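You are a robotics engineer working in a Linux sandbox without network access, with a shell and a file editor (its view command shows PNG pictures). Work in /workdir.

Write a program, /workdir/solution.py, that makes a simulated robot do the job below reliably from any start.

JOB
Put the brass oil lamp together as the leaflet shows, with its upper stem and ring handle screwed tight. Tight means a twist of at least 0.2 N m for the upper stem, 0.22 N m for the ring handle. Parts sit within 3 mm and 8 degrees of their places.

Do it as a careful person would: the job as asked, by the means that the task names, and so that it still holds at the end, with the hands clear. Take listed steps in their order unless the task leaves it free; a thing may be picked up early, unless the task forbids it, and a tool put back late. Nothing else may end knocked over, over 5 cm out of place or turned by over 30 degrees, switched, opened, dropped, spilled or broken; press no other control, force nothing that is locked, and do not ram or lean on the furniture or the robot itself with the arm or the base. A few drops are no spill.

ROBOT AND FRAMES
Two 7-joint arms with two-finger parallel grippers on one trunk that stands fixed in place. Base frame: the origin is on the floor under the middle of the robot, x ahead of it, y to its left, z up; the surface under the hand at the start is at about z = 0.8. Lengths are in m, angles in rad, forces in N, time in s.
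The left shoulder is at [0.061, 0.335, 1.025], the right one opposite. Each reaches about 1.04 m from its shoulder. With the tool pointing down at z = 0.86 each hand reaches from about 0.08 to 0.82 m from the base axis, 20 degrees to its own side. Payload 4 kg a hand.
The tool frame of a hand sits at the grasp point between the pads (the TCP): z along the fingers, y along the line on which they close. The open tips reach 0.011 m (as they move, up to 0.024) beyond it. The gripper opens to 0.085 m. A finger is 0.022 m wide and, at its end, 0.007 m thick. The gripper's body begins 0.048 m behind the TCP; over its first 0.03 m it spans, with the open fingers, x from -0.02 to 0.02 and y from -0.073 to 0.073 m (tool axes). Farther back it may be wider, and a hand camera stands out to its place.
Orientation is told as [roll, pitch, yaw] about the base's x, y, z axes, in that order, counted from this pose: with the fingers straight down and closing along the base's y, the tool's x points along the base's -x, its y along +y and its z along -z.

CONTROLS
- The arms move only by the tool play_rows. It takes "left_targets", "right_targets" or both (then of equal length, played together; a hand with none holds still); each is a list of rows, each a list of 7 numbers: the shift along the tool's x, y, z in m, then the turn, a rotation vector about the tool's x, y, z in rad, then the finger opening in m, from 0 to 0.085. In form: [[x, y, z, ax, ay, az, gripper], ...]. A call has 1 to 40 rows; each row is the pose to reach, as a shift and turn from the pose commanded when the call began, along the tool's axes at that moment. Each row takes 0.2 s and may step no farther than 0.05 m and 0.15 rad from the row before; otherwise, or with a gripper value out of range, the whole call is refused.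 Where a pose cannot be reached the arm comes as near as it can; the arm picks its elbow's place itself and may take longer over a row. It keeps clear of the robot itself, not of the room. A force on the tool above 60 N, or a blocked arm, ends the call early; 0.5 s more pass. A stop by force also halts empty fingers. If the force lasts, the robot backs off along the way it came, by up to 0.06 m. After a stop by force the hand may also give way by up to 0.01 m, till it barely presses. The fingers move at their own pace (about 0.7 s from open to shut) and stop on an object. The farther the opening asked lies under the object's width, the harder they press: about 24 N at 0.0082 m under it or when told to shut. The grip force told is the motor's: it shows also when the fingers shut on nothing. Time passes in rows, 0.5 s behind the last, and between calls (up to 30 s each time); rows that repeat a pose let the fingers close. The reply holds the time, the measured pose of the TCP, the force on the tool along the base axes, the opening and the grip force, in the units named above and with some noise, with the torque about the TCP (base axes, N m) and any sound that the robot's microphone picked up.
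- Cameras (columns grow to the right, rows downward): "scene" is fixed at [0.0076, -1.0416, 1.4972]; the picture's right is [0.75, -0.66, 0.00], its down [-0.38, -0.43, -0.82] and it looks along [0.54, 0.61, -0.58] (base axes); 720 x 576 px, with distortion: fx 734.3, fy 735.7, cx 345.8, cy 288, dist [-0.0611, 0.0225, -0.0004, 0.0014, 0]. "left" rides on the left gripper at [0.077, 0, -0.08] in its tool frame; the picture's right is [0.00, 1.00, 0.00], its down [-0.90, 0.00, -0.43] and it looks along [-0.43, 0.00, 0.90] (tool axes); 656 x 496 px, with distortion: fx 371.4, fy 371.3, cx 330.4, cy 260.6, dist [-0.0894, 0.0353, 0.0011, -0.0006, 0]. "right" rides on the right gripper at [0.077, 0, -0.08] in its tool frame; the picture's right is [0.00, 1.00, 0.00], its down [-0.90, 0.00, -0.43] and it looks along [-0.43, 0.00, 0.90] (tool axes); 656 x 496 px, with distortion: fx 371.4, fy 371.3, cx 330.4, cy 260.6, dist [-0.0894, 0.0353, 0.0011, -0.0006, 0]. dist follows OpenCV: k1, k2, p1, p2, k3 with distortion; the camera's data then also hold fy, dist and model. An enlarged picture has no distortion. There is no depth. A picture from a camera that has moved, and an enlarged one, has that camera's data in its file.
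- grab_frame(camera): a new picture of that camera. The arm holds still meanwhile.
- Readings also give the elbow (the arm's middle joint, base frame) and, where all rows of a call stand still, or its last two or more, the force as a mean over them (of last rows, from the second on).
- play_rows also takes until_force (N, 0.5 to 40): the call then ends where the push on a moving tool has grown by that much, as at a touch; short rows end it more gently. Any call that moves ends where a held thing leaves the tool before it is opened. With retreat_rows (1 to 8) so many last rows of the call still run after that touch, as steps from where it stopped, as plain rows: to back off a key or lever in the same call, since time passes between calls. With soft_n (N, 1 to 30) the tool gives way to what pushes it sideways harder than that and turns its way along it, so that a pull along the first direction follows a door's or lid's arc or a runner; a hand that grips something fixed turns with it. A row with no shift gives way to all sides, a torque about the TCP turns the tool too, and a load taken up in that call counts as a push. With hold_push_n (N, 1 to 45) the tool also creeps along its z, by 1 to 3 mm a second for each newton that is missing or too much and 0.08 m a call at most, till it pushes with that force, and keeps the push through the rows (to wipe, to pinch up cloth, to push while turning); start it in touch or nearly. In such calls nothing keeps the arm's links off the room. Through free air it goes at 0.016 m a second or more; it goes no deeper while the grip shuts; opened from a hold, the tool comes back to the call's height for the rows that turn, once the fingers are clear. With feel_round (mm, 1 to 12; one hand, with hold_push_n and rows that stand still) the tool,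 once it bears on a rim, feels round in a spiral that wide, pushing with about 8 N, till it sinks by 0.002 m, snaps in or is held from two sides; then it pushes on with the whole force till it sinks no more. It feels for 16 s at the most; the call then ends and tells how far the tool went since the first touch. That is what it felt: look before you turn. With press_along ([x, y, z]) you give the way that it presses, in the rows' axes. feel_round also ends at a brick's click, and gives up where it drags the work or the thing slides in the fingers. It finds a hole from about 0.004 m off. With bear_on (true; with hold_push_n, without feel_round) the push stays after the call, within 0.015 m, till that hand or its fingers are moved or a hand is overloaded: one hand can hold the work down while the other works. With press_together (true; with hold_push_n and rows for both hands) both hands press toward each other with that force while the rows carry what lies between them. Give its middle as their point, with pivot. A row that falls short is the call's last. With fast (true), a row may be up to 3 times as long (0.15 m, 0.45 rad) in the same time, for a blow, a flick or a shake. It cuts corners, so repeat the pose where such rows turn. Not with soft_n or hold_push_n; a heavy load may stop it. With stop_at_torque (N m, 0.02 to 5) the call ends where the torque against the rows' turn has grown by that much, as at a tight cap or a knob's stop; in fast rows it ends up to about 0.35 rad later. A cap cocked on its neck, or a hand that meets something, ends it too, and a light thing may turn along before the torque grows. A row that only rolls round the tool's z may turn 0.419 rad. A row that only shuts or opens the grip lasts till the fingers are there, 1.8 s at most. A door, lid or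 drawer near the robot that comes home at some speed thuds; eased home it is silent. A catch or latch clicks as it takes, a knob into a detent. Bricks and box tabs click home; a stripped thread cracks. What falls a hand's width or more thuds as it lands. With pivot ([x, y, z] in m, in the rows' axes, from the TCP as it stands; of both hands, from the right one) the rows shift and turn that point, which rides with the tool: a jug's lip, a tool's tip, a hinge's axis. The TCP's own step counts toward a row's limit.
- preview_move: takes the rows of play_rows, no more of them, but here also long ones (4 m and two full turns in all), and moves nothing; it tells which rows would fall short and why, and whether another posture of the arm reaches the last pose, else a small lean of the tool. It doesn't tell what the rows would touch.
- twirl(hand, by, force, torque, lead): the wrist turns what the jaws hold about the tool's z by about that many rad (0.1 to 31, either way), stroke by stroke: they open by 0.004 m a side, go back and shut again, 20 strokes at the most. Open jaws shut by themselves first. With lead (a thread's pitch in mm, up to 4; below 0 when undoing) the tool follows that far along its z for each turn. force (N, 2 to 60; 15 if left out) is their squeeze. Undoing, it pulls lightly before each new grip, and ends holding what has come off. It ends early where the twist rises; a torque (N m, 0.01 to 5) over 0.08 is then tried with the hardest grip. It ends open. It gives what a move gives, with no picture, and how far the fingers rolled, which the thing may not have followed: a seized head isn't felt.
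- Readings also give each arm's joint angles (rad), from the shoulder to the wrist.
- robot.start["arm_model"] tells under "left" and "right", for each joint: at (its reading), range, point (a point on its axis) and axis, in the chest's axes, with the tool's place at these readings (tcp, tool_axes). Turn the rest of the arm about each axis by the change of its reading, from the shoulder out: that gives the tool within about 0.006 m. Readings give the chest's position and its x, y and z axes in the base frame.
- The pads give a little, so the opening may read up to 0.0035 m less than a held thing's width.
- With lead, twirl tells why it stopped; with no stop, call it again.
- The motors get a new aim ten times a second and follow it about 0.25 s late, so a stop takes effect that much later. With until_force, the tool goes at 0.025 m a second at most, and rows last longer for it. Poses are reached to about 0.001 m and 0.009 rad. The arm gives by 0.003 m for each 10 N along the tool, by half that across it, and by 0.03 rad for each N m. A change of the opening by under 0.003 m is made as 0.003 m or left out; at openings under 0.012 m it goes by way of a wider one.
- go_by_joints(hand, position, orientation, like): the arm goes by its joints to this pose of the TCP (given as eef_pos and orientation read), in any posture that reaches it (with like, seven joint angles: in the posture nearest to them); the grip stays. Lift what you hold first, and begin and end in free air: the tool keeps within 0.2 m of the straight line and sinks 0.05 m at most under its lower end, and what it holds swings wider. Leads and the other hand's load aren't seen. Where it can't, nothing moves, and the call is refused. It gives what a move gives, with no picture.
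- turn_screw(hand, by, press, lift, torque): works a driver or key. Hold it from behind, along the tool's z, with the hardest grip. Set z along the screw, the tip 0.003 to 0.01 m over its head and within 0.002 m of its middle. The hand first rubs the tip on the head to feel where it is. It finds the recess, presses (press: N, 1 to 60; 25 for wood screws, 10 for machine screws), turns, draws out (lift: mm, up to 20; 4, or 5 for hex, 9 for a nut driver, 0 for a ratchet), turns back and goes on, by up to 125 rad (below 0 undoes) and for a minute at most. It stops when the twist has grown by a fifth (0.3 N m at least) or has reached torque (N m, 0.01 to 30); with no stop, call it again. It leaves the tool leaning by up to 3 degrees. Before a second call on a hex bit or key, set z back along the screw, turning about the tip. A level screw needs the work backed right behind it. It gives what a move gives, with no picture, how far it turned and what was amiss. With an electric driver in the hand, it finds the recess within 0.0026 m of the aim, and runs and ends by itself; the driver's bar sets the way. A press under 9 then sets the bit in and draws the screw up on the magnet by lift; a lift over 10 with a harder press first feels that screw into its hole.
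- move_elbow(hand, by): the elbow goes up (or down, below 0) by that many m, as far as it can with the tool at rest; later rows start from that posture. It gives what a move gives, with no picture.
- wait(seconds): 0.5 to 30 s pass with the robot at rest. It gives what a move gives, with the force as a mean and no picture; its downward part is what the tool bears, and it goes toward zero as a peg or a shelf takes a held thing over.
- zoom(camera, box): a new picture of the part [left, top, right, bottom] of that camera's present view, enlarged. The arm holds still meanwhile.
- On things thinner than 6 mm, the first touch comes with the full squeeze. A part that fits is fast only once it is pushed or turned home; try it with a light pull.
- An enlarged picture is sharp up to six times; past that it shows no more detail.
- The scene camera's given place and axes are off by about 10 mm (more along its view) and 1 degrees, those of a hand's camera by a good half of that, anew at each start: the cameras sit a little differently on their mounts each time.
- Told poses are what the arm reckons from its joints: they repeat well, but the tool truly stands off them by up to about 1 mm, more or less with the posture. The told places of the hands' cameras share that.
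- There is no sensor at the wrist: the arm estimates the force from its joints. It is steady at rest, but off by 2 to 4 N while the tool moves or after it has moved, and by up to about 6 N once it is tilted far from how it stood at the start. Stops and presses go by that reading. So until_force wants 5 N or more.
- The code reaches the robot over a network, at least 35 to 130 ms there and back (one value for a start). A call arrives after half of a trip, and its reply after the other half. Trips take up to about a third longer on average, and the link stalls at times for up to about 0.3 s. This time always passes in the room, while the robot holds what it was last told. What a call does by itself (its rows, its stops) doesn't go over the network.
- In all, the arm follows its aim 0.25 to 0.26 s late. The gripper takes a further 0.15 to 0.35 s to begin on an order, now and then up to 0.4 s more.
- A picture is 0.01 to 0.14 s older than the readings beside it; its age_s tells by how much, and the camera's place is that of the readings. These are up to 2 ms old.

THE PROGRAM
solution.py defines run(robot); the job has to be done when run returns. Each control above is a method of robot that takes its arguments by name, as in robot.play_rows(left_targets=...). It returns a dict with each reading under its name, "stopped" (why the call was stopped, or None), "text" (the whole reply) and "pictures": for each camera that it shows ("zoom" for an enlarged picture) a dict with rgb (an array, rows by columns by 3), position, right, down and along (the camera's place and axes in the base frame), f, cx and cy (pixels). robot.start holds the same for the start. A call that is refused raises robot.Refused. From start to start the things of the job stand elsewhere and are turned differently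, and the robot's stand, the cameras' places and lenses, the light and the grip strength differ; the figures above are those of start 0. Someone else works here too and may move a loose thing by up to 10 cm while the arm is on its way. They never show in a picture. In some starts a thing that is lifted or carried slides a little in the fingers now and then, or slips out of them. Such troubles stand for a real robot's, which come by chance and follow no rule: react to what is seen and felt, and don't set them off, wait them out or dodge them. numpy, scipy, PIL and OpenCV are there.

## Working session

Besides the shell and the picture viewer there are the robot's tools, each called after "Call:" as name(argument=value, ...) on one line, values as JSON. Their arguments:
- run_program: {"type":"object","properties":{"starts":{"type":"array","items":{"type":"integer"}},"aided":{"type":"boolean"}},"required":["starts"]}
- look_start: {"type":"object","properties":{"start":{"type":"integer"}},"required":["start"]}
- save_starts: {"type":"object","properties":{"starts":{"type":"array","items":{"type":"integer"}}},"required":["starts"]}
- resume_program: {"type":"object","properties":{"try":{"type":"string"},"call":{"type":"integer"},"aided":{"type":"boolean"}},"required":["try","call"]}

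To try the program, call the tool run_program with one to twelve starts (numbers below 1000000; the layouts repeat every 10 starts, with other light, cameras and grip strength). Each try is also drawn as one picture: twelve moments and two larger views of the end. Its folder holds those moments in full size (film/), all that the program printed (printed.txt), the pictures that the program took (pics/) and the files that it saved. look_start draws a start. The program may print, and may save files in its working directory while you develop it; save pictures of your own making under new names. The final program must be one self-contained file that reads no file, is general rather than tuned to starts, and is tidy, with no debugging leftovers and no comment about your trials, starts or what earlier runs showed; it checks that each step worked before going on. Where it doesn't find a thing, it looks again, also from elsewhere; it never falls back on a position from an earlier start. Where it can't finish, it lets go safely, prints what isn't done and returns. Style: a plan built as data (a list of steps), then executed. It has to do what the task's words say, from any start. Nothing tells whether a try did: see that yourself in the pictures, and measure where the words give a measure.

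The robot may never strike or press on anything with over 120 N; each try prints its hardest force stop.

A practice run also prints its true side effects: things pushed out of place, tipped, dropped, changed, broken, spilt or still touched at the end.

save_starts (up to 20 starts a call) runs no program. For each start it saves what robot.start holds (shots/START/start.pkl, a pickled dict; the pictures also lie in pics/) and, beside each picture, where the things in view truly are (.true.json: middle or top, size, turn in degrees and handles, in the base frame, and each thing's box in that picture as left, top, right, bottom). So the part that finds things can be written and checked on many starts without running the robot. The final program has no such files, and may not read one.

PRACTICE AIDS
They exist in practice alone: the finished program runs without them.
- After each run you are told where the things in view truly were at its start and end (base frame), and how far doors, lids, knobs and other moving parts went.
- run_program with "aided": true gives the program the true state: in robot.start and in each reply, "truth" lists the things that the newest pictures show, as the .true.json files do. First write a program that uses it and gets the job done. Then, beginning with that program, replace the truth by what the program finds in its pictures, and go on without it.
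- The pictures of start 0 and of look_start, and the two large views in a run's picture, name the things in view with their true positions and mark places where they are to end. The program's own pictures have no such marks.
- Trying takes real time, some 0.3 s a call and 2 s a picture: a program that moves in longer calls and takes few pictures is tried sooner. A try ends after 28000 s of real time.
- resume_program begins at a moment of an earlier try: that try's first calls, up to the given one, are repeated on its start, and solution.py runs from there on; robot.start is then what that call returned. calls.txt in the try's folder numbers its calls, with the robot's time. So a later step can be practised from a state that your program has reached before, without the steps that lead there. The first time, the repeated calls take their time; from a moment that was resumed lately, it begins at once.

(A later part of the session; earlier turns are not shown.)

```bash
cd /workdir && ls && wc -l src/*.py && cat build.sh
```

```text
__pycache__
build.sh
dev.py
lg.py
mont.py
pics
runs
shots
solution.py
src
start0
tmp
truths.py
   91 src/a_math.py
   79 src/b_shapes.py
  166 src/c_parts.py
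   62 src/d_view.py
  141 src/e_fit.py
   89 src/f_chain.py
  121 src/g_arm.py
  163 src/h_bench.py
  209 src/i_survey.py
  204 src/j_find.py
  159 src/k_grasp.py
   69 src/l_moves.py
  115 src/m_look.py
   83 src/n_handle.py
   58 src/o_place.py
  102 src/p_steps.py
   63 src/x_dev.py
 1974 total
#!/bin/bash
# usage: build.sh [experiment.py]  (no argument: the final program)
cd /workdir
if [ -n "$1" ]; then cat src/[a-w]_*.py src/x_dev.py "$@" > solution.py; else cat src/[a-w]_*.py > solution.py; fi
python3 -m py_compile solution.py && wc -l solution.py
```

```bash
cd /workdir && cat src/a_math.py src/b_shapes.py src/c_parts.py
```

```text
"""Puts the brass oil lamp together as its leaflet shows."""
import functools
import itertools
from dataclasses import dataclass, field

import cv2
import numpy as np
from scipy import ndimage, stats
from scipy.spatial import ConvexHull, cKDTree
from scipy.spatial.transform import Rotation, Slerp

cv2.setNumThreads(1)

MM = 0.001
DEG = np.pi / 180
EX, EY, UP = np.eye(3)
HANDS = ("left", "right")
SIDE = {"left": 1, "right": -1}


# ---------------------------------------------------------------- poses

def unit(v):
    v = np.asarray(v, float)
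    return v / np.maximum(np.linalg.norm(v, axis=-1, keepdims=True), 1e-12)


def ramp(x, zero, one):
    return np.clip((x - zero) / (one - zero), 0, 1)


def rot(vector):
    return Rotation.from_rotvec(vector).as_matrix()


def rotvec(R):
    return Rotation.from_matrix(R).as_rotvec()


def pose(R=np.eye(3), p=(0.0, 0.0, 0.0)):
    """A 4 x 4 pose, or a stack of them."""
    R, p = np.asarray(R), np.asarray(p)
    T = np.zeros(np.broadcast_shapes(R.shape[:-2], p.shape[:-1]) + (4, 4))
    T[..., :3, :3], T[..., :3, 3], T[..., 3, 3] = R, p, 1
    return T


def inv(T):
    R = np.swapaxes(T[..., :3, :3], -1, -2)
    return pose(R, -(R @ T[..., :3, 3:])[..., 0])


def apply(T, points):
    return np.asarray(points) @ T[:3, :3].T + T[:3, 3]


def shifted(T, by):
    return pose(T[..., :3, :3], T[..., :3, 3] + by)


def spin(angle):
    """A turn about z."""
    return pose(rot(np.multiply.outer(angle, UP)))


def swing(a, b):
    """The shortest rotation that takes direction a to direction b."""
    axis = np.cross(a, b)
    if np.linalg.norm(axis) < 1e-9:
        axis = np.cross(a, (0.6, 0.8, 0.0))
    return rot(unit(axis) * angle_between(a, b))


def angle_between(a, b):
    return np.arccos(np.clip((unit(a) * unit(b)).sum(-1), -1, 1))


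def wrap(angle, period=2 * np.pi):
    return (angle + period / 2) % period - period / 2


def heading(T):
    """How far a roughly upright pose is turned about the vertical."""
    return np.arctan2(T[1, 0] - T[0, 1], T[0, 0] + T[1, 1])


def thin_out(points, cell):
    """One point for each cell of a grid."""
    key = np.floor(points / cell).astype(np.int64) @ np.array([1 << 40, 1 << 20, 1])
    return points[np.unique(key, return_index=True)[1]]


# ---------------------------------------------------------------- shapes

def lathe(profile, sides=32, T=np.eye(4), flutes=(0, 0.0)):
    """Rings of vertices for a closed (radius, height) profile given in mm, counterclockwise."""
    r, z = np.array(profile, float).T[:, :, None] * MM
    a = np.arange(sides) * 2 * np.pi / sides
    r = r * (1 - flutes[1] * np.abs(np.sin(flutes[0] * a / 2)))
    return apply(T, np.stack([r * np.cos(a), r * np.sin(a), z + 0 * a], -1))


def prism(outline, low, high, T=np.eye(4), hole=None):
    """Rings of vertices for a counterclockwise outline in mm, drawn up from low to high."""
    outline = np.array(outline, float)
    hole = np.tile(outline.mean(0), (len(outline), 1)) if hole is None else np.array(hole, float)
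    rings = [np.c_[ring, np.full(len(ring), z)]
             for ring, z in ((hole, low), (outline, low), (outline, high), (hole, high))]
    return apply(T, np.array(rings) * MM)


def oblong(half_x, half_y, x=0.0, y=0.0):
    return [(x + a * half_x, y + b * half_y) for a, b in ((1, -1), (1, 1), (-1, 1), (-1, -1))]


def tube(a, b, radius):
    """A round bar between two points given in mm."""
    length = np.linalg.norm(np.subtract(b, a))
    T = pose(swing(UP, np.subtract(b, a)), np.array(a) * MM)
    return lathe([(0, 0), (radius, 0), (radius, length), (0, length)], 12, T)


class Shape:
    """A solid made of lofts: its faces, points along its edges and points over its surface."""

    def __init__(self, *lofts):
        faces, normals, edges = [], [], []
        for V in lofts:
            ahead, above = np.roll(V, -1, 1), np.roll(V, -1, 0)
            quads = np.stack([V, ahead, np.roll(ahead, -1, 0), above], 2)
            N = np.cross(quads[:, :, 2] - V, above - ahead)
            real = np.linalg.norm(N, axis=-1) > 1e-10
            N = unit(N)
            faces.append(quads[real])
            normals.append(N[real])
            for end, axis in ((ahead, 0), (above, 1)):
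                keep = real & np.roll(real, 1, axis) & (np.linalg.norm(end - V, axis=-1) > 1e-6)
                edges.append(np.stack([V, end, N, np.roll(N, 1, axis)], 2)[keep])
        self.faces, self.normals = np.concatenate(faces), np.concatenate(normals)
        self.vertices = thin_out(self.faces.reshape(-1, 3), 0.2 * MM)
        self.low, self.high = self.vertices.min(0), self.vertices.max(0)
        self.middle = (self.low + self.high) / 2
        self.radius = np.linalg.norm(self.vertices - self.middle, axis=1).max()
        self._sample_edges(np.concatenate(edges))
        self._clouds = {}

    def _sample_edges(self, edges):
        a, b = edges[:, 0], edges[:, 1]
        length = np.linalg.norm(b - a, axis=1)
        count = np.ceil(length / np.clip(self.radius / 20, 1 * MM, 2.5 * MM)).astype(int)
        k = np.repeat(np.arange(len(a)), count)
        along = (np.arange(len(k)) - np.repeat(np.cumsum(count) - count, count) + 0.5) / count[k]
        self.edge_at = a[k] + (b - a)[k] * along[:, None]
        self.edge_along, self.edge_length = unit(b - a)[k], (length / count)[k]
        self.edge_normals = edges[k, 2:]
        self.edge_sharp = angle_between(edges[k, 2], edges[k, 3]) > 50 * DEG

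    def cloud(self, cell):
        """Points over the surface, about one cell apart."""
        if cell not in self._clouds:
            sides = np.linalg.norm(self.faces - np.roll(self.faces, -1, 1), axis=2)
            counts = np.ceil(np.maximum(sides[:, :2], sides[:, 2:]) / cell * 1.3).astype(int) + 1
            points = []
            for n, m in np.unique(counts, axis=0):
                u, v = (g.ravel() for g in np.meshgrid(np.linspace(0, 1, n), np.linspace(0, 1, m)))
                mix = np.stack([(1 - u) * (1 - v), u * (1 - v), u * v, (1 - u) * v], 1)
                points.append((mix @ self.faces[(counts == (n, m)).all(1)]).reshape(-1, 3))
            self._clouds[cell] = thin_out(np.concatenate(points), cell)
        return self._clouds[cell]



# ---------------------------------------------------------------- the lamp's parts, in mm, each standing upright

@dataclass(eq=False)
class Kind:
    """A sort of part.

    grips: (width, heading of the closing line in degrees, lowest and highest place that the pads touch).
    turns: how many turns about its axis look alike, 0 for a round part.
    brass: the heights between which it always shows brass.
    """
    name: str
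    shape: Shape
    grips: list
    turns: int = 0
    flips: bool = False
    count: int = 1
    brass: tuple = (0, 200)

    @property
    def height(self):
        return self.shape.high[2]


def font_lofts():
    lofts = [lathe([(4.3, 0), (14, 0), (23.6, 5.7), (27.7, 16), (26.6, 24), (25.3, 40), (21.8, 40), (21.8, 6),
                    (7.1, 6), (7.1, 34.3), (4.3, 34.3)])]
    for quarter in spin(np.arange(4) * np.pi / 2):
        lofts += [apply(quarter, loft) for loft in (
            tube((24, 0, 13.9), (42.5, 0, 13.2), 4.7), tube((42.5, 0, 13.2), (55.5, 0, 21), 4.7),
            lathe([(0, 20.9), (5.9, 20.9), (9.1, 25.3), (9.1, 40), (5.3, 40), (5.3, 29), (0, 29)], 20,
                  pose(p=CUP_RADIUS * EX)))]
    return lofts


def bar_lofts():
    lofts = [lathe([(4.3, 0), (10.4, 0), (10.4, 16), (4.3, 16)])]
    for x in (SLOT_RADIUS / MM, -SLOT_RADIUS / MM):
        lofts += [prism(oblong(21.9, 2.9, np.sign(x) * 30.9), 4.7, 11.3),
                  prism(oblong(5.4, 12.5, x), 0, 16, hole=oblong(2.6, 8.6, x))]
    return lofts


def ring_lofts():
    around = np.arange(16) * np.pi / 8
    return [lathe([(4, 0), (11, 0), (11, 11.5), (6, 17.9), (0, 17.9), (0, 10), (4, 10)], 24),
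            lathe(np.c_[16 + 3.2 * np.cos(around), 3.2 * np.sin(around)], 32, pose(rot(EX * np.pi / 2), UP * 34.7 * MM))]


def shade_lofts():
    half = [(8.1, 13.8), (23.6, 28), (26.8, 49.1), (20.4, 65.6)]
    on_edge = pose(np.array([[0.0, 0, 1], [1, 0, 0], [0, 1, 0]]))
    return [prism(half + [(0, 73.3)] + [(-y, z) for y, z in half[::-1]], -1, 1, on_edge),
            prism(oblong(7.7, 6.9, 0, 6.9), -2, 2, on_edge)]


CUP_RADIUS, SLOT_RADIUS = 58 * MM, 58 * MM
FOOT_SEAT, STEM_SEAT, WICK_SEAT, SHADE_SEAT = 28 * MM, 40.3 * MM, 30 * MM, 2.2 * MM

FOOT = Kind("lamp foot", Shape(lathe(
    [(0, 0), (65, 0), (65, 3.7), (64.1, 6.3), (51.9, 12.9), (23, 20), (15.8, 23.4), (16.1, 26.1), (16.1, 27.6),
     (3.9, 27.6), (3.9, 171), (3.1, 172), (0, 172)], 48)), [(7.8, 0, 125, 145)])
BALUSTER = Kind("baluster", Shape(lathe(
    [(4.5, 0), (14, 0), (14, 3.8), (9.2, 7), (14.9, 14.9), (14.9, 17.7), (9.8, 31.9), (13.1, 33.9), (13.1, 38),
     (4.5, 38)])), [(29.8, 0, 13, 19)])
PAN = Kind("drip pan", Shape(lathe(
    [(4.4, 0), (30, 0), (54.2, 6.5), (54.2, 8), (52.7, 8), (30, 2.5), (12.1, 2.5), (12.1, 16), (4.4, 16)], 48)),
    [(24.2, 0, 7, 16)])
BEAD = Kind("brass bead", Shape(lathe([(4.6, 0), (8.7, 0), (13.5, 5.3), (13.5, 12.7), (8.7, 18), (4.6, 18)])),
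            [(27, 0, 6, 12)], flips=True)
FONT = Kind("oil font", Shape(*font_lofts()), [(55.4, 45, 15, 24)], turns=4)
WICK = Kind("wick holder", Shape(lathe(
    [(0, 0), (4.5, 0), (4.5, 10), (7.9, 10), (7.9, 25.8), (3.5, 29), (3.2, 36), (0, 36)], 24)),
    [(15.8, 0, 13, 25)], count=4, brass=(9.9, 28))
LID = Kind("font lid", Shape(lathe([(4.5, 0), (26, 0), (26, 2.8), (20.2, 7.7), (10, 10), (10, 20), (4.5, 20)])),
           [(20, 0, 12, 20)])
STEM = Kind("upper stem", Shape(lathe(
    [(4, 0), (13.1, 0), (13.1, 16.4), (7.1, 20.3), (10.4, 28), (6.8, 34.3), (11.9, 37.4), (11.9, 40.3), (3.8, 40.3),
     (3.8, 74.5), (3.3, 76), (0, 76), (0, 12), (4, 12)], 24)), [(26.2, 0, 7, 16), (7.6, 0, 48, 62)])
BAR = Kind("shade bar", Shape(*bar_lofts()), [(20.8, 90, 4, 15)], turns=2)
COLLAR = Kind("fluted collar", Shape(
    lathe([(5, 3.6), (13, 3.6), (14.5, 4.2), (14.5, 10.5), (13, 12), (5, 12)], 32, flutes=(8, 0.107)),
    lathe([(5, 0), (10, 0), (10, 3.6), (5, 3.6)])), [(29, 0, 4.5, 10.5)], turns=8)
RING = Kind("ring handle", Shape(*ring_lofts()), [(22, 90, 3, 11), (22, 0, 2, 10), (38.4, 0, 32, 38)], turns=2)
SHADE = Kind("lamp shade", Shape(*shade_lofts()), [(2, 0, 50, 62)], turns=2, count=2, brass=(13, 74))
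KINDS = (FOOT, FONT, PAN, BAR, SHADE, LID, STEM, RING, BALUSTER, BEAD, COLLAR, WICK)


@dataclass(eq=False)
class Thing:
    kind: Kind
    T: np.ndarray
    mounted: bool = False
    views: list = ()

    @property
    def body(self):
        return self.kind.shape, self.T

    @property
    def middle(self):
        return apply(self.T, self.kind.shape.middle)


# ---------------------------------------------------------------- the gripper, in its tool frame

CAMERA = pose(rot(rotvec(np.array([[0, -0.9026, -0.4305], [1, 0, 0], [0, -0.4305, 0.9026]]))), (0.077, 0.0, -0.081))
WIDE_OPEN = 0.085


def fingertip(gap):
    """How far beyond the TCP the fingers reach."""
    return np.sqrt(0.05706 ** 2 - (0.0375 - (WIDE_OPEN - gap) / 2) ** 2) - 0.032


def gripper_boxes(gap):
    """Lower and upper corners of boxes that hold the half of the hand at positive y."""
    tip, y = fingertip(gap) / MM, gap / 2 / MM
    boxes = [((-11, y, tip - 38), (11, y + 7.5, tip)),
             ((-8, y, tip - 38), (8, y + 13.5, tip - 12)),
             ((-14, y + 1, tip - 58), (14, y + 32, tip - 36)),
             ((-20, min(y + 1, 7 + y / 3), -48), (20, y + 22, tip - 42)),
             ((-21, -75, -82), (21, 75, -47)),
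             ((-54, -30, -122), (0, 30, -78)),
             ((0, -25, -120), (97, 25, -77)),
             ((0, -50, -165), (93, 50, -130)),
             ((-46, -46, -330), (46, 46, -82))]
    return np.moveaxis(np.array(boxes, np.float32), 1, 0) * MM


@functools.cache
def finger_shape(gap_mm):
    low, high = gripper_boxes(gap_mm * MM)[:, :3] / MM
    return Shape(*[prism(oblong((b[0] - a[0]) / 2 + 1.5, (b[1] - a[1]) / 2 + 0.7, 0, side * (a[1] + b[1]) / 2), a[2], b[2] + 1.5)
                   for a, b in zip(low, high) for side in (1, -1)])


def fingers_in(view):
    """The fingers that stand in a hand camera's own picture."""
    return [(finger_shape(round(view.gap / MM)), view.tool)]


def hand_room(tools, gap, points, most=30 * MM):
    """For each tool pose, how far the hand stays from the nearest of these points; below zero if it is inside."""
    low, high = gripper_boxes(gap)
    room = np.full(len(tools), most)
    points = points.astype(np.float32)
    for first in range(0, len(tools), 40):
        T = tools[first:first + 40].astype(np.float32)
        local = (points - T[:, None, :3, 3]) @ T[:, :3, :3]
        local[..., 1] = np.abs(local[..., 1])
        k, n = np.nonzero(((local > low.min(0) - most) & (local < high.max(0) + most)).all(-1))
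        out = np.maximum(low - local[k, n, None], local[k, n, None] - high)
        distance = np.sqrt((np.maximum(out, 0) ** 2).sum(-1)) + np.minimum(out.max(-1), 0)
        np.minimum.at(room, first + k, distance.min(-1, initial=most))
    return room


@functools.lru_cache(64)
def hand_corners(gap):
    """Corners and edge middles of the hand's boxes."""
    low, high = gripper_boxes(gap)
    mix = np.array(list(itertools.product((0, 1), (0, 1), (0, 0.5, 1))))
    half = (low[:, None] + (high - low)[:, None] * mix).reshape(-1, 3)
    return np.concatenate([half, half * (1, -1, 1)])
```

```bash
cd /workdir && cat src/d_view.py src/e_fit.py src/f_chain.py src/g_arm.py
```

```text
# ---------------------------------------------------------------- pictures

class View:
    """One picture without distortion, with the place of its camera."""

    def __init__(self, picture, hand, gap, told_tool):
        self.hand, self.gap, self.told_tool = hand, gap, told_tool
        self.K = np.array([[picture["f"], 0, picture["cx"]],
                           [0, picture.get("fy", picture["f"]), picture["cy"]], [0, 0, 1]])
        self.rgb = np.ascontiguousarray(picture["rgb"])
        if "dist" in picture:
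            self.rgb = cv2.undistort(self.rgb, self.K, np.array(picture["dist"]))
        axes = np.stack([picture["right"], picture["down"], picture["along"]], 1)
        self.T = self.told = pose(rot(rotvec(axes)), picture["position"])
        self.tool, self.gain = told_tool, np.ones(3, np.float32)
        self.size = np.array(self.rgb.shape[1::-1])

    @property
    def eye(self):
        return self.T[:3, 3]

    def project(self, points):
        x = (points - self.eye) @ (self.T[:3, :3] @ self.K.T)
        return x[..., :2] / np.maximum(x[..., 2:], 1e-3), x[..., 2]

    def rays(self, uv):
        """Directions in the camera's axes, of depth one."""
        return np.concatenate([uv, np.ones(uv.shape[:-1] + (1,))], -1) @ np.linalg.inv(self.K).T

    def inside(self, uv, border=2):
        return ((uv >= border) & (uv < self.size - border)).all(-1)

    def onto_plane(self, image, origin, cell, shape):
        """An image of this view as it falls on a level grid; rows run along x, columns along y."""
        grid = np.array([[0, cell, origin[0]], [cell, 0, origin[1]], [0, 0, origin[2]], [0, 0, 1]])
        return cv2.warpPerspective(image, self.K @ inv(self.T)[:3] @ grid, shape[::-1],
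                                   flags=cv2.INTER_LINEAR | cv2.WARP_INVERSE_MAP)

    def layers(self):
        """Lightness, two hues and how much like brass each pixel looks."""
        smooth = cv2.GaussianBlur(self.rgb.astype(np.float32), (0, 0), 0.8)
        r, g, b = np.moveaxis(np.log(smooth * self.gain + 12), 2, 0)
        warm, yellow = r - g, g - b
        glint, dark = ramp(smooth[..., 0], 233, 250), ramp(g, 4.6, 3.9)
        printed = ramp(g, 4.6, 4.85) * ramp(warm - 0.1 * yellow, 0.13, 0.07) * (1 - glint)
        brass = ramp(yellow + 0.14 * dark, 0.3, 0.46) * ramp(warm + 0.06 * dark, -0.06, 0.0)
        brass *= ramp(warm - 0.5 * yellow, 0.26, 0.14) * (1 - printed)
        return np.dstack([g, warm, yellow, brass]).astype(np.float32)

    def brass(self):
        """Two bytes a pixel: how much like brass or a glint on brass it looks, and whether it shows the scene."""
        light, brass = self.layers[..., 0], self.layers[..., 3]
        wide = np.ones((int(self.K[0, 0] / 34) | 1,) * 2)
        glints = np.maximum(cv2.morphologyEx(brass, cv2.MORPH_CLOSE, wide) * ramp(light, 4.9, 5.1), 0.6 * (self.rgb[..., 1] > 247))
        self.forget()
        return (np.dstack([np.maximum(brass, glints), np.ones_like(brass)]) * unhidden(self)[..., None] * 255).astype(np.uint8)

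    def forget(self):
        self.__dict__.pop("layers", None)

# ---------------------------------------------------------------- fitting shapes to pictures

def first_hit(view, uv, bodies):
    """The depth at which the rays through these pixels first meet a (shape, pose) of the list."""
    depth = np.full(len(uv), np.inf)
    if not len(uv):
        return depth
    rays, low, high = view.rays(uv), uv.min(0), uv.max(0)
    for shape, T in bodies:
        C = inv(view.T) @ T
        x = apply(C, shape.middle)
        if x[2] > 2 * shape.radius:
            centre, reach = (view.K @ x)[:2] / x[2], 1.6 * view.K[0, 0] * shape.radius / (x[2] - shape.radius)
            if (centre + reach < low).any() or (centre - reach > high).any():
                continue
        normals = shape.normals @ C[:3, :3].T
        offset = (normals * apply(C, shape.faces[:, 0])).sum(1)
        faces = apply(C, shape.faces[offset < 0].reshape(-1, 3)).reshape(-1, 4, 3)
        normals, offset = normals[offset < 0], offset[offset < 0]
        walls = np.cross(faces, np.roll(faces, -1, 1)).astype(np.float32)
        flat = rays.astype(np.float32)
        within = flat @ walls[:, 0].T <= 0
        for k in (1, 2, 3):
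            within &= flat @ walls[:, k].T <= 0
        ray, face = np.nonzero(within)
        np.minimum.at(depth, ray, offset[face] / np.minimum((rays[ray] * normals[face]).sum(1), -1e-9))
    return depth


def visible_edges(view, shape, T, others, most=260):
    """Points on the outline and sharp edges of a shape that a view shows.

    Gives their places, outward directions in the picture, the lengths they stand for and
    whether each lies on the outline against the background.
    """
    sight = unit(shape.edge_at - apply(inv(T), view.eye))
    facing = (shape.edge_normals * sight[:, None]).sum(2)
    contour = facing[:, 0] * facing[:, 1] < 0
    k = np.nonzero(contour | (shape.edge_sharp & (facing.max(1) < 0)))[0]
    k = k[view.inside(view.project(apply(T, shape.edge_at[k]))[0], 4)]
    share = max(1.0, len(k) / (2 * most))
    k = k[(np.arange(int(len(k) / share)) * share).astype(int)]
    at = apply(T, shape.edge_at[k])
    across = np.cross(shape.edge_along[k], sight[k])
    length = shape.edge_length[k] * np.linalg.norm(across, axis=1) * share
    across = unit(across) * np.where((across * shape.edge_normals[k].sum(1)).sum(1) < 0, -1, 1)[:, None]
    uv, depth = view.project(at)
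    tangent = unit(view.project(at + MM * shape.edge_along[k] @ T[:3, :3].T)[0] - uv)
    normal = tangent[:, ::-1] * (1, -1)
    normal *= np.where((normal * (view.project(at + MM * across @ T[:3, :3].T)[0] - uv)).sum(1) < 0, -1, 1)[:, None]
    pixel = (view.K[0, 0] / depth)[:, None]
    own = first_hit(view, uv + normal * pixel * 0.15 * MM, [(shape, T)])
    keep = own > depth - 0.8 * MM
    outline = contour[k] & np.isinf(own)
    if others and keep.any():
        beside = np.concatenate([(uv + normal * pixel * side * MM)[keep] for side in (-0.7, 0.7)])
        keep[keep] = first_hit(view, beside, others).reshape(2, -1).min(0) > depth[keep] - 1 * MM
    return at[keep], normal[keep], length[keep], outline[keep]


def find_edges(view, at, normal, outline, reach):
    """How far along its normal (m) the picture shows each edge point, and how clearly."""
    uv, depth = view.project(at)
    pixel = view.K[0, 0] / depth
    step = np.maximum(reach * pixel / 12, 0.5)
    index = np.arange(-16, 17)
    line = uv[:, None] + normal[:, None] * (step[:, None] * index)[..., None]
    aside = (normal[:, ::-1] * (1, -1) * np.clip(0.3 * MM * pixel, 0.7, 2.5)[:, None])[:, None]
    profile = sum(cv2.remap(view.layers, (line + side * aside).astype(np.float32), None, cv2.INTER_LINEAR,
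                            borderMode=cv2.BORDER_REPLICATE) for side in (-1, 0, 1)) / 3
    wide = (step < 0.8)[:, None, None]
    slope = np.where(wide, profile[:, 6:-2] - profile[:, 2:-6], profile[:, 5:-3] - profile[:, 3:-5])
    contrast = np.sqrt((slope[..., :3] ** 2) @ np.float32([1, 3, 3]))
    total = np.cumsum(profile[..., 3], 1) - profile[..., 3] / 2
    drop = (2 * total[:, 4:-4] - total[:, :-8] - total[:, 8:]) / 4
    strength = contrast / (contrast + 0.35) * np.where(outline[:, None], 0.45 + 0.9 * np.maximum(drop, -0.3), 0.6)
    offset = index[4:-4] * (step / pixel)[:, None]
    best = (strength * np.exp(-0.5 * (offset / reach) ** 2))[:, 1:-1].argmax(1) + 1
    rows = np.arange(len(at))
    for _ in range(2):
        best = np.clip(best + contrast[rows[:, None], best[:, None] + (-1, 0, 1)].argmax(1) - 1, 1, 23)
    a, b, c = (contrast[rows, best + d] for d in (-1, 0, 1))
    fine = np.clip((a - c) / np.minimum(2 * (a - 2 * b + c), -1e-6), -0.5, 0.5)
    return offset[rows, best] + fine * step / pixel, strength[rows, best]


@dataclass
class Guess:
    """Where a shape is thought to be, and how far that may be off along and about the axes of a frame.

    A fit moves it, and notes for each view how long its visible edges are and how much of them the picture bears out.
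    """
    shape: Shape
    T: np.ndarray
    slack: tuple
    frame: np.ndarray = None
    shown: np.ndarray = None
    borne: np.ndarray = None

    @property
    def support(self):
        return self.borne.sum() / max(self.shown.sum(), 1e-9)


def fit(guesses, views, others=(), reaches=(4, 2.5, 1.5, 0.8), drifts=0.0):
    """Moves the guesses till their edges lie on those in the views; drifts tells how far each camera may be off."""
    frames = [pose(p=apply(guess.T, guess.shape.middle)) if guess.frame is None else guess.frame for guess in guesses]
    starts = [guess.T for guess in guesses]
    drifts = np.repeat(np.broadcast_to(drifts, len(views)), 3)
    prior = np.maximum(np.r_[np.ravel([guess.slack for guess in guesses]), drifts], 1e-6) ** -2
    state = np.zeros(len(prior))
    own, offsets = state[:6 * len(guesses)].reshape(-1, 6), state[6 * len(guesses):].reshape(-1, 3)
    for reach in reaches:
        found = [np.empty((0, 5 + len(state)))]
        for (n, guess), (k, view) in itertools.product(enumerate(guesses), enumerate(views)):
            about = [*others, *((other.shape, other.T) for other in guesses if other is not guess)]
            about = [(shape, shifted(T, offsets[k])) for shape, T in about] + fingers_in(view)
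            at, normal, length, outline = visible_edges(view, guess.shape, shifted(guess.T, offsets[k]), about)
            if len(at) >= 3:
                uv, depth = view.project(at)
                push = np.c_[normal, -(normal * view.rays(uv)[:, :2]).sum(1)] @ view.T[:3, :3].T
                local, J = push @ frames[n][:3, :3], np.zeros((len(at), len(state)))
                J[:, 6 * n:6 * n + 6] = np.c_[local, np.cross(apply(inv(frames[n]), at) - own[n, :3], local)]
                J[:, own.size + 3 * k:own.size + 3 * k + 3] = push
                found.append(np.c_[(*find_edges(view, at, normal, outline, reach * MM), length * np.where(outline, 1.0, 0.6),
                                    depth / view.K[0, 0], np.full(len(at), n * len(views) + k), J)])
        (gap, strength, length, size, pair), J = np.concatenate(found)[:, :5].T, np.concatenate(found)[:, 5:]
        sharp, move = np.maximum(0.15 * MM, 0.45 * size), np.zeros(len(state))
        for tolerance in (0.6, 0.4, 0.25, 0.2, 0.2):
            scale = np.maximum(sharp, tolerance * reach * MM)
            w = np.maximum(strength, 0) * length / (3 * MM) / (scale ** 2 + (gap - J @ move) ** 2) ** 2 * scale ** 2
            move = np.linalg.solve(J.T @ (J * w[:, None]) + np.diag(prior), J.T @ (w * gap) - prior * state)
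        offsets += move[own.size:].reshape(-1, 3)
        close = np.exp(-0.5 * ((gap - J @ move) / (2 * sharp)) ** 2) * ramp(strength, 0.05, 0.25)
        shown, borne = (np.bincount(pair.astype(int), length * share, len(guesses) * len(views)).reshape(len(guesses), -1)
                        for share in (1.0, close))
        for n, (guess, step) in enumerate(zip(guesses, move[:own.size].reshape(-1, 6))):
            own[n] = np.r_[own[n, :3] + step[:3], rotvec(rot(step[3:]) @ rot(own[n, 3:]))]
            guess.T = frames[n] @ pose(rot(own[n, 3:]), own[n, :3]) @ inv(frames[n]) @ starts[n]
            guess.shown, guess.borne = shown[n], borne[n]


# ---------------------------------------------------------------- an arm's kinematics

def euler_zyz(R):
    """Both sets of z-y-z angles of rotations, along a new next to last axis."""
    a, c = np.arctan2(R[..., 1, 2], R[..., 0, 2]), np.arctan2(R[..., 2, 1], -R[..., 2, 0])
    b = np.arccos(np.clip(R[..., 2, 2], -1, 1))
    return np.stack([np.stack([a, b, c], -1), np.stack([a + np.pi, -b, c + np.pi], -1)], -2)


class Chain:
    """Seven joints: a shoulder and a wrist of three each, with an elbow between."""
    SWIVELS = np.linspace(-0.6, 1.2, 7)

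    def __init__(self, model, chest, side):
        T = np.eye(4)
        axes, points = [], []
        for axis, point, angle in zip(unit(model["axis"]), np.array(model["point"]), model["at"]):
            axes.append(T[:3, :3] @ axis)
            points.append(apply(T, point))
            T = T @ pose(p=point) @ pose(rot(-angle * axis)) @ pose(p=-point)
        self.home = T @ pose(rot(rotvec(np.array(model["tool_axes"]).T)), model["tcp"])
        self.axes, self.points, self.chest, self.side = np.array(axes), np.array(points), chest, side
        self.limit = np.array(model["range"])
        self.upper, self.fore, self.hand = np.diff([*self.points[[1, 3, 5], 2], self.home[2, 3]])
        self.shoulder = np.array([*self.points[0, :2], self.points[1, 2]])

    def forward(self, q):
        """Tool poses, joint axes and points on them for a stack of postures."""
        R, t = np.tile(self.chest[:3, :3], (len(q), 1, 1)), np.tile(self.chest[:3, 3], (len(q), 1))
        turns = rot((q[..., None] * self.axes).reshape(-1, 3)).reshape(-1, 7, 3, 3)
        axes, points = np.empty((2, len(q), 7, 3))
        for j in range(7):
            axes[:, j], points[:, j] = R @ self.axes[j], R @ self.points[j] + t
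            R = R @ turns[:, j]
            t = points[:, j] - R @ self.points[j]
        return pose(R, t) @ self.home, axes, points

    def strain(self, q):
        """How awkward postures are; endless beyond the joints' ranges."""
        spare = np.minimum(q - self.limit[:, 0], self.limit[:, 1] - q)
        cost = (ramp(spare, 0.7, 0.1) ** 2).sum(-1) + 0.4 * ramp(np.abs(q[..., 5]), 0.4, 0.1)
        cost += 0.03 * (q[..., [0, 2, 4, 6]] ** 2).sum(-1)
        return np.where((spare > (0.1, 0.1, 0.1, 0.22, 0.1, 0.1, 0.1)).all(-1), cost, np.inf)

    def postures(self, tools):
        """For each tool pose, postures that reach it to a few mm, and how awkward each is."""
        T = inv(self.chest) @ tools
        wrist = T[:, :3, 3] - self.hand * T[:, :3, 2] - self.shoulder
        along = unit(wrist)[:, None]
        bend = np.arccos(np.clip(((wrist ** 2).sum(1) - self.upper ** 2 - self.fore ** 2) / (2 * self.upper * self.fore), -1, 1))
        lift = np.arctan2(self.fore * np.sin(bend), self.upper + self.fore * np.cos(bend))[:, None, None]
        above = unit(UP - along * along[..., 2:])
        out = np.cos(self.SWIVELS)[:, None] * above + np.sin(self.SWIVELS)[:, None] * self.side * np.cross(above, along)
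        z, y = np.cos(lift) * along + np.sin(lift) * out, np.cross(out, along)
        upper = np.stack([np.cross(y, z), y, z], -1)
        fore = upper @ rot(np.outer(bend, EY))[:, None]
        q = np.empty((len(T), len(self.SWIVELS), 2, 2, 7))
        q[..., :3], q[..., 3] = euler_zyz(upper)[:, :, :, None], bend[:, None, None, None]
        q[..., 4:] = euler_zyz(np.swapaxes(fore, -1, -2) @ (T[:, :3, :3] @ self.home[:3, :3].T)[:, None])[:, :, None]
        q = wrap(q * np.sign(self.axes.sum(1)))
        cost = self.strain(q) + 0.35 * (self.SWIVELS[:, None, None] - 0.3) ** 2
        return q.reshape(len(T), -1, 7), cost.reshape(len(T), -1)

    def follow(self, q, tools):
        """The postures that take the tool through these poses with least motion, or None if it falls short."""
        path = []
        for goal in tools:
            for _ in range(14):
                (T,), (axes,), (points,) = self.forward(q[None])
                error = np.r_[goal[:3, 3] - T[:3, 3], 0.3 * rotvec(goal[:3, :3] @ T[:3, :3].T)]
                if np.linalg.norm(error) < 0.3 * MM:
                    break
                J = np.c_[np.cross(axes, T[:3, 3] - points), 0.3 * axes].T
                step = J.T @ np.linalg.solve(J @ J.T + 5e-5 * np.eye(6), error)
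                q = q + step * min(1, 0.3 / np.abs(step).max())
            else:
                return None
            if (q < self.limit[:, 0] + 0.04).any() or (q > self.limit[:, 1] - 0.04).any():
                return None
            path.append(q)

    def spine(self, q):
        """Points along the upper arm and the forearm for a stack of postures."""
        shoulder, elbow, wrist = np.moveaxis(self.forward(q)[2][:, [1, 3, 5], None], 1, 0)
        share = np.linspace(0, 1, 8)[:, None]
        return np.concatenate([shoulder + (elbow - shoulder) * share[3:], elbow + (wrist - elbow) * share[1:]], 1)


# ---------------------------------------------------------------- one arm of the robot

class Trouble(Exception):
    """A move or a check went wrong."""


TOOL_DOWN = np.diag([-1.0, 1.0, -1.0])


def tool_pose(p, yaw, tilt):
    """The tool leaning toward the heading yaw by tilt, with its camera on the upper side."""
    R = spin(np.add(yaw, np.pi))[..., :3, :3] @ TOOL_DOWN @ rot(np.multiply.outer(tilt, EY))
    return pose(R, p)


def between(A, B, step, turn=0.12):
    """Evenly spaced poses on the straight way from A to B, without A."""
    shift, twist = B[:3, 3] - A[:3, 3], rotvec(B[:3, :3] @ A[:3, :3].T)
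    count = int(max(1, np.ceil(np.linalg.norm(shift) / step), np.ceil(np.linalg.norm(twist) / turn)))
    share = np.arange(1, count + 1)[:, None] / count
    return pose(rot(share * twist) @ A[:3, :3], A[:3, 3] + share * shift)


class Arm:
    def __init__(self, robot, hand, readings):
        self.robot, self.hand, self.readings = robot, hand, readings
        chest = pose(np.array(readings["chest axes"]).T, readings["chest position"])
        self.chain = Chain(readings["arm_model"][hand], chest, SIDE[hand])
        self.lens = {key: readings["pictures"][hand][key] for key in ("f", "cx", "cy", "dist")}
        self.mount, self.camera_offset, self.offset = np.eye(4), np.zeros(3), np.zeros(3)
        self.grip, self.gain = WIDE_OPEN, np.ones(3, np.float32)
        self.load = self.hold = self.other = self.rest = None

    def read(self, name):
        return np.array(self.readings[f"{self.hand}_{name}"])

    @property
    def told(self):
        return pose(Rotation.from_euler("xyz", self.read("orientation")).as_matrix() @ TOOL_DOWN, self.read("eef_pos"))

    @property
    def T(self):
        return shifted(self.told, self.offset)

    @property
    def q(self):
        return self.read("joint angles")

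    @property
    def gap(self):
        return float(self.read("finger_gap"))

    def call(self, control, **arguments):
        try:
            reply = getattr(self.robot, control)(**arguments)
        except self.robot.Refused as refusal:
            raise Trouble(f"{control} was refused: {refusal}") from None
        self.readings.update({key: value for key, value in reply.items() if key != "pictures"})
        if self.load:
            self.load.T = self.T @ self.hold
        return reply

    def rows(self, tools, **options):
        """Takes the tool through these poses; tells why it stopped, if it did."""
        for first in range(0, len(tools), 40):
            D = inv(tools[first - 1] if first else self.T) @ tools[first:first + 40]
            rows = np.c_[D[:, :3, 3], rotvec(D[:, :3, :3]), np.full(len(D), self.grip)]
            stopped = self.call("play_rows", **{f"{self.hand}_targets": rows.tolist()}, **options)["stopped"]
            if stopped:
                return stopped
        return None

    def line(self, goal, step=0.02, **options):
        return self.rows(between(self.T, goal, step), **options)

    def still(self, count=1, **options):
        return self.rows(np.array([self.T] * count), **options)

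    def settle(self, goal, within=0.5 * MM, tries=3):
        """Corrects what the arm is off by."""
        for _ in range(tries):
            if np.linalg.norm(goal[:3, 3] - self.T[:3, 3]) < within:
                break
            self.line(goal)

    def fingers(self, opening):
        opening = float(np.clip(opening, 0, WIDE_OPEN))
        if opening != self.grip:
            self.grip = opening
            self.still()

    def swing_to(self, q):
        """Goes by the joints to this posture."""
        T = self.chain.forward(q[None])[0][0]
        angles = Rotation.from_matrix(T[:3, :3] @ TOOL_DOWN).as_euler("xyz")
        return self.call("go_by_joints", hand=self.hand, position=T[:3, 3].tolist(), orientation=angles.tolist(),
                         like=q.tolist())["stopped"]

    def correct(self, view):
        view.T = shifted(view.told @ self.mount, self.camera_offset + self.offset)
        view.tool, view.gain = shifted(view.told_tool, self.offset), self.gain
        return view

    def frame(self):
        picture = self.call("grab_frame", camera=self.hand)["pictures"][self.hand]
        return self.correct(View(picture, self.hand, self.gap, self.told))

    def zoom(self, centre, radius):
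        """An enlarged picture of the ball about centre."""
        lens, size = self.lens, np.array([656, 496])
        x = apply(inv(self.T @ CAMERA @ self.mount), centre)
        uv = x[:2] / max(x[2], 0.03)
        spread = min(uv @ uv, 1.5)
        uv = uv * (1 + lens["dist"][0] * spread + lens["dist"][1] * spread ** 2) * lens["f"] + (lens["cx"], lens["cy"])
        half = np.clip(lens["f"] * radius / max(x[2], 0.03), 41, 248) * size / size[1]
        uv = np.clip(uv, half, size - half)
        box = np.r_[uv - half, uv + half].round().astype(int).tolist()
        picture = self.call("zoom", camera=self.hand, box=box)["pictures"]["zoom"]
        return self.correct(View(picture, self.hand, self.gap, self.told))
```

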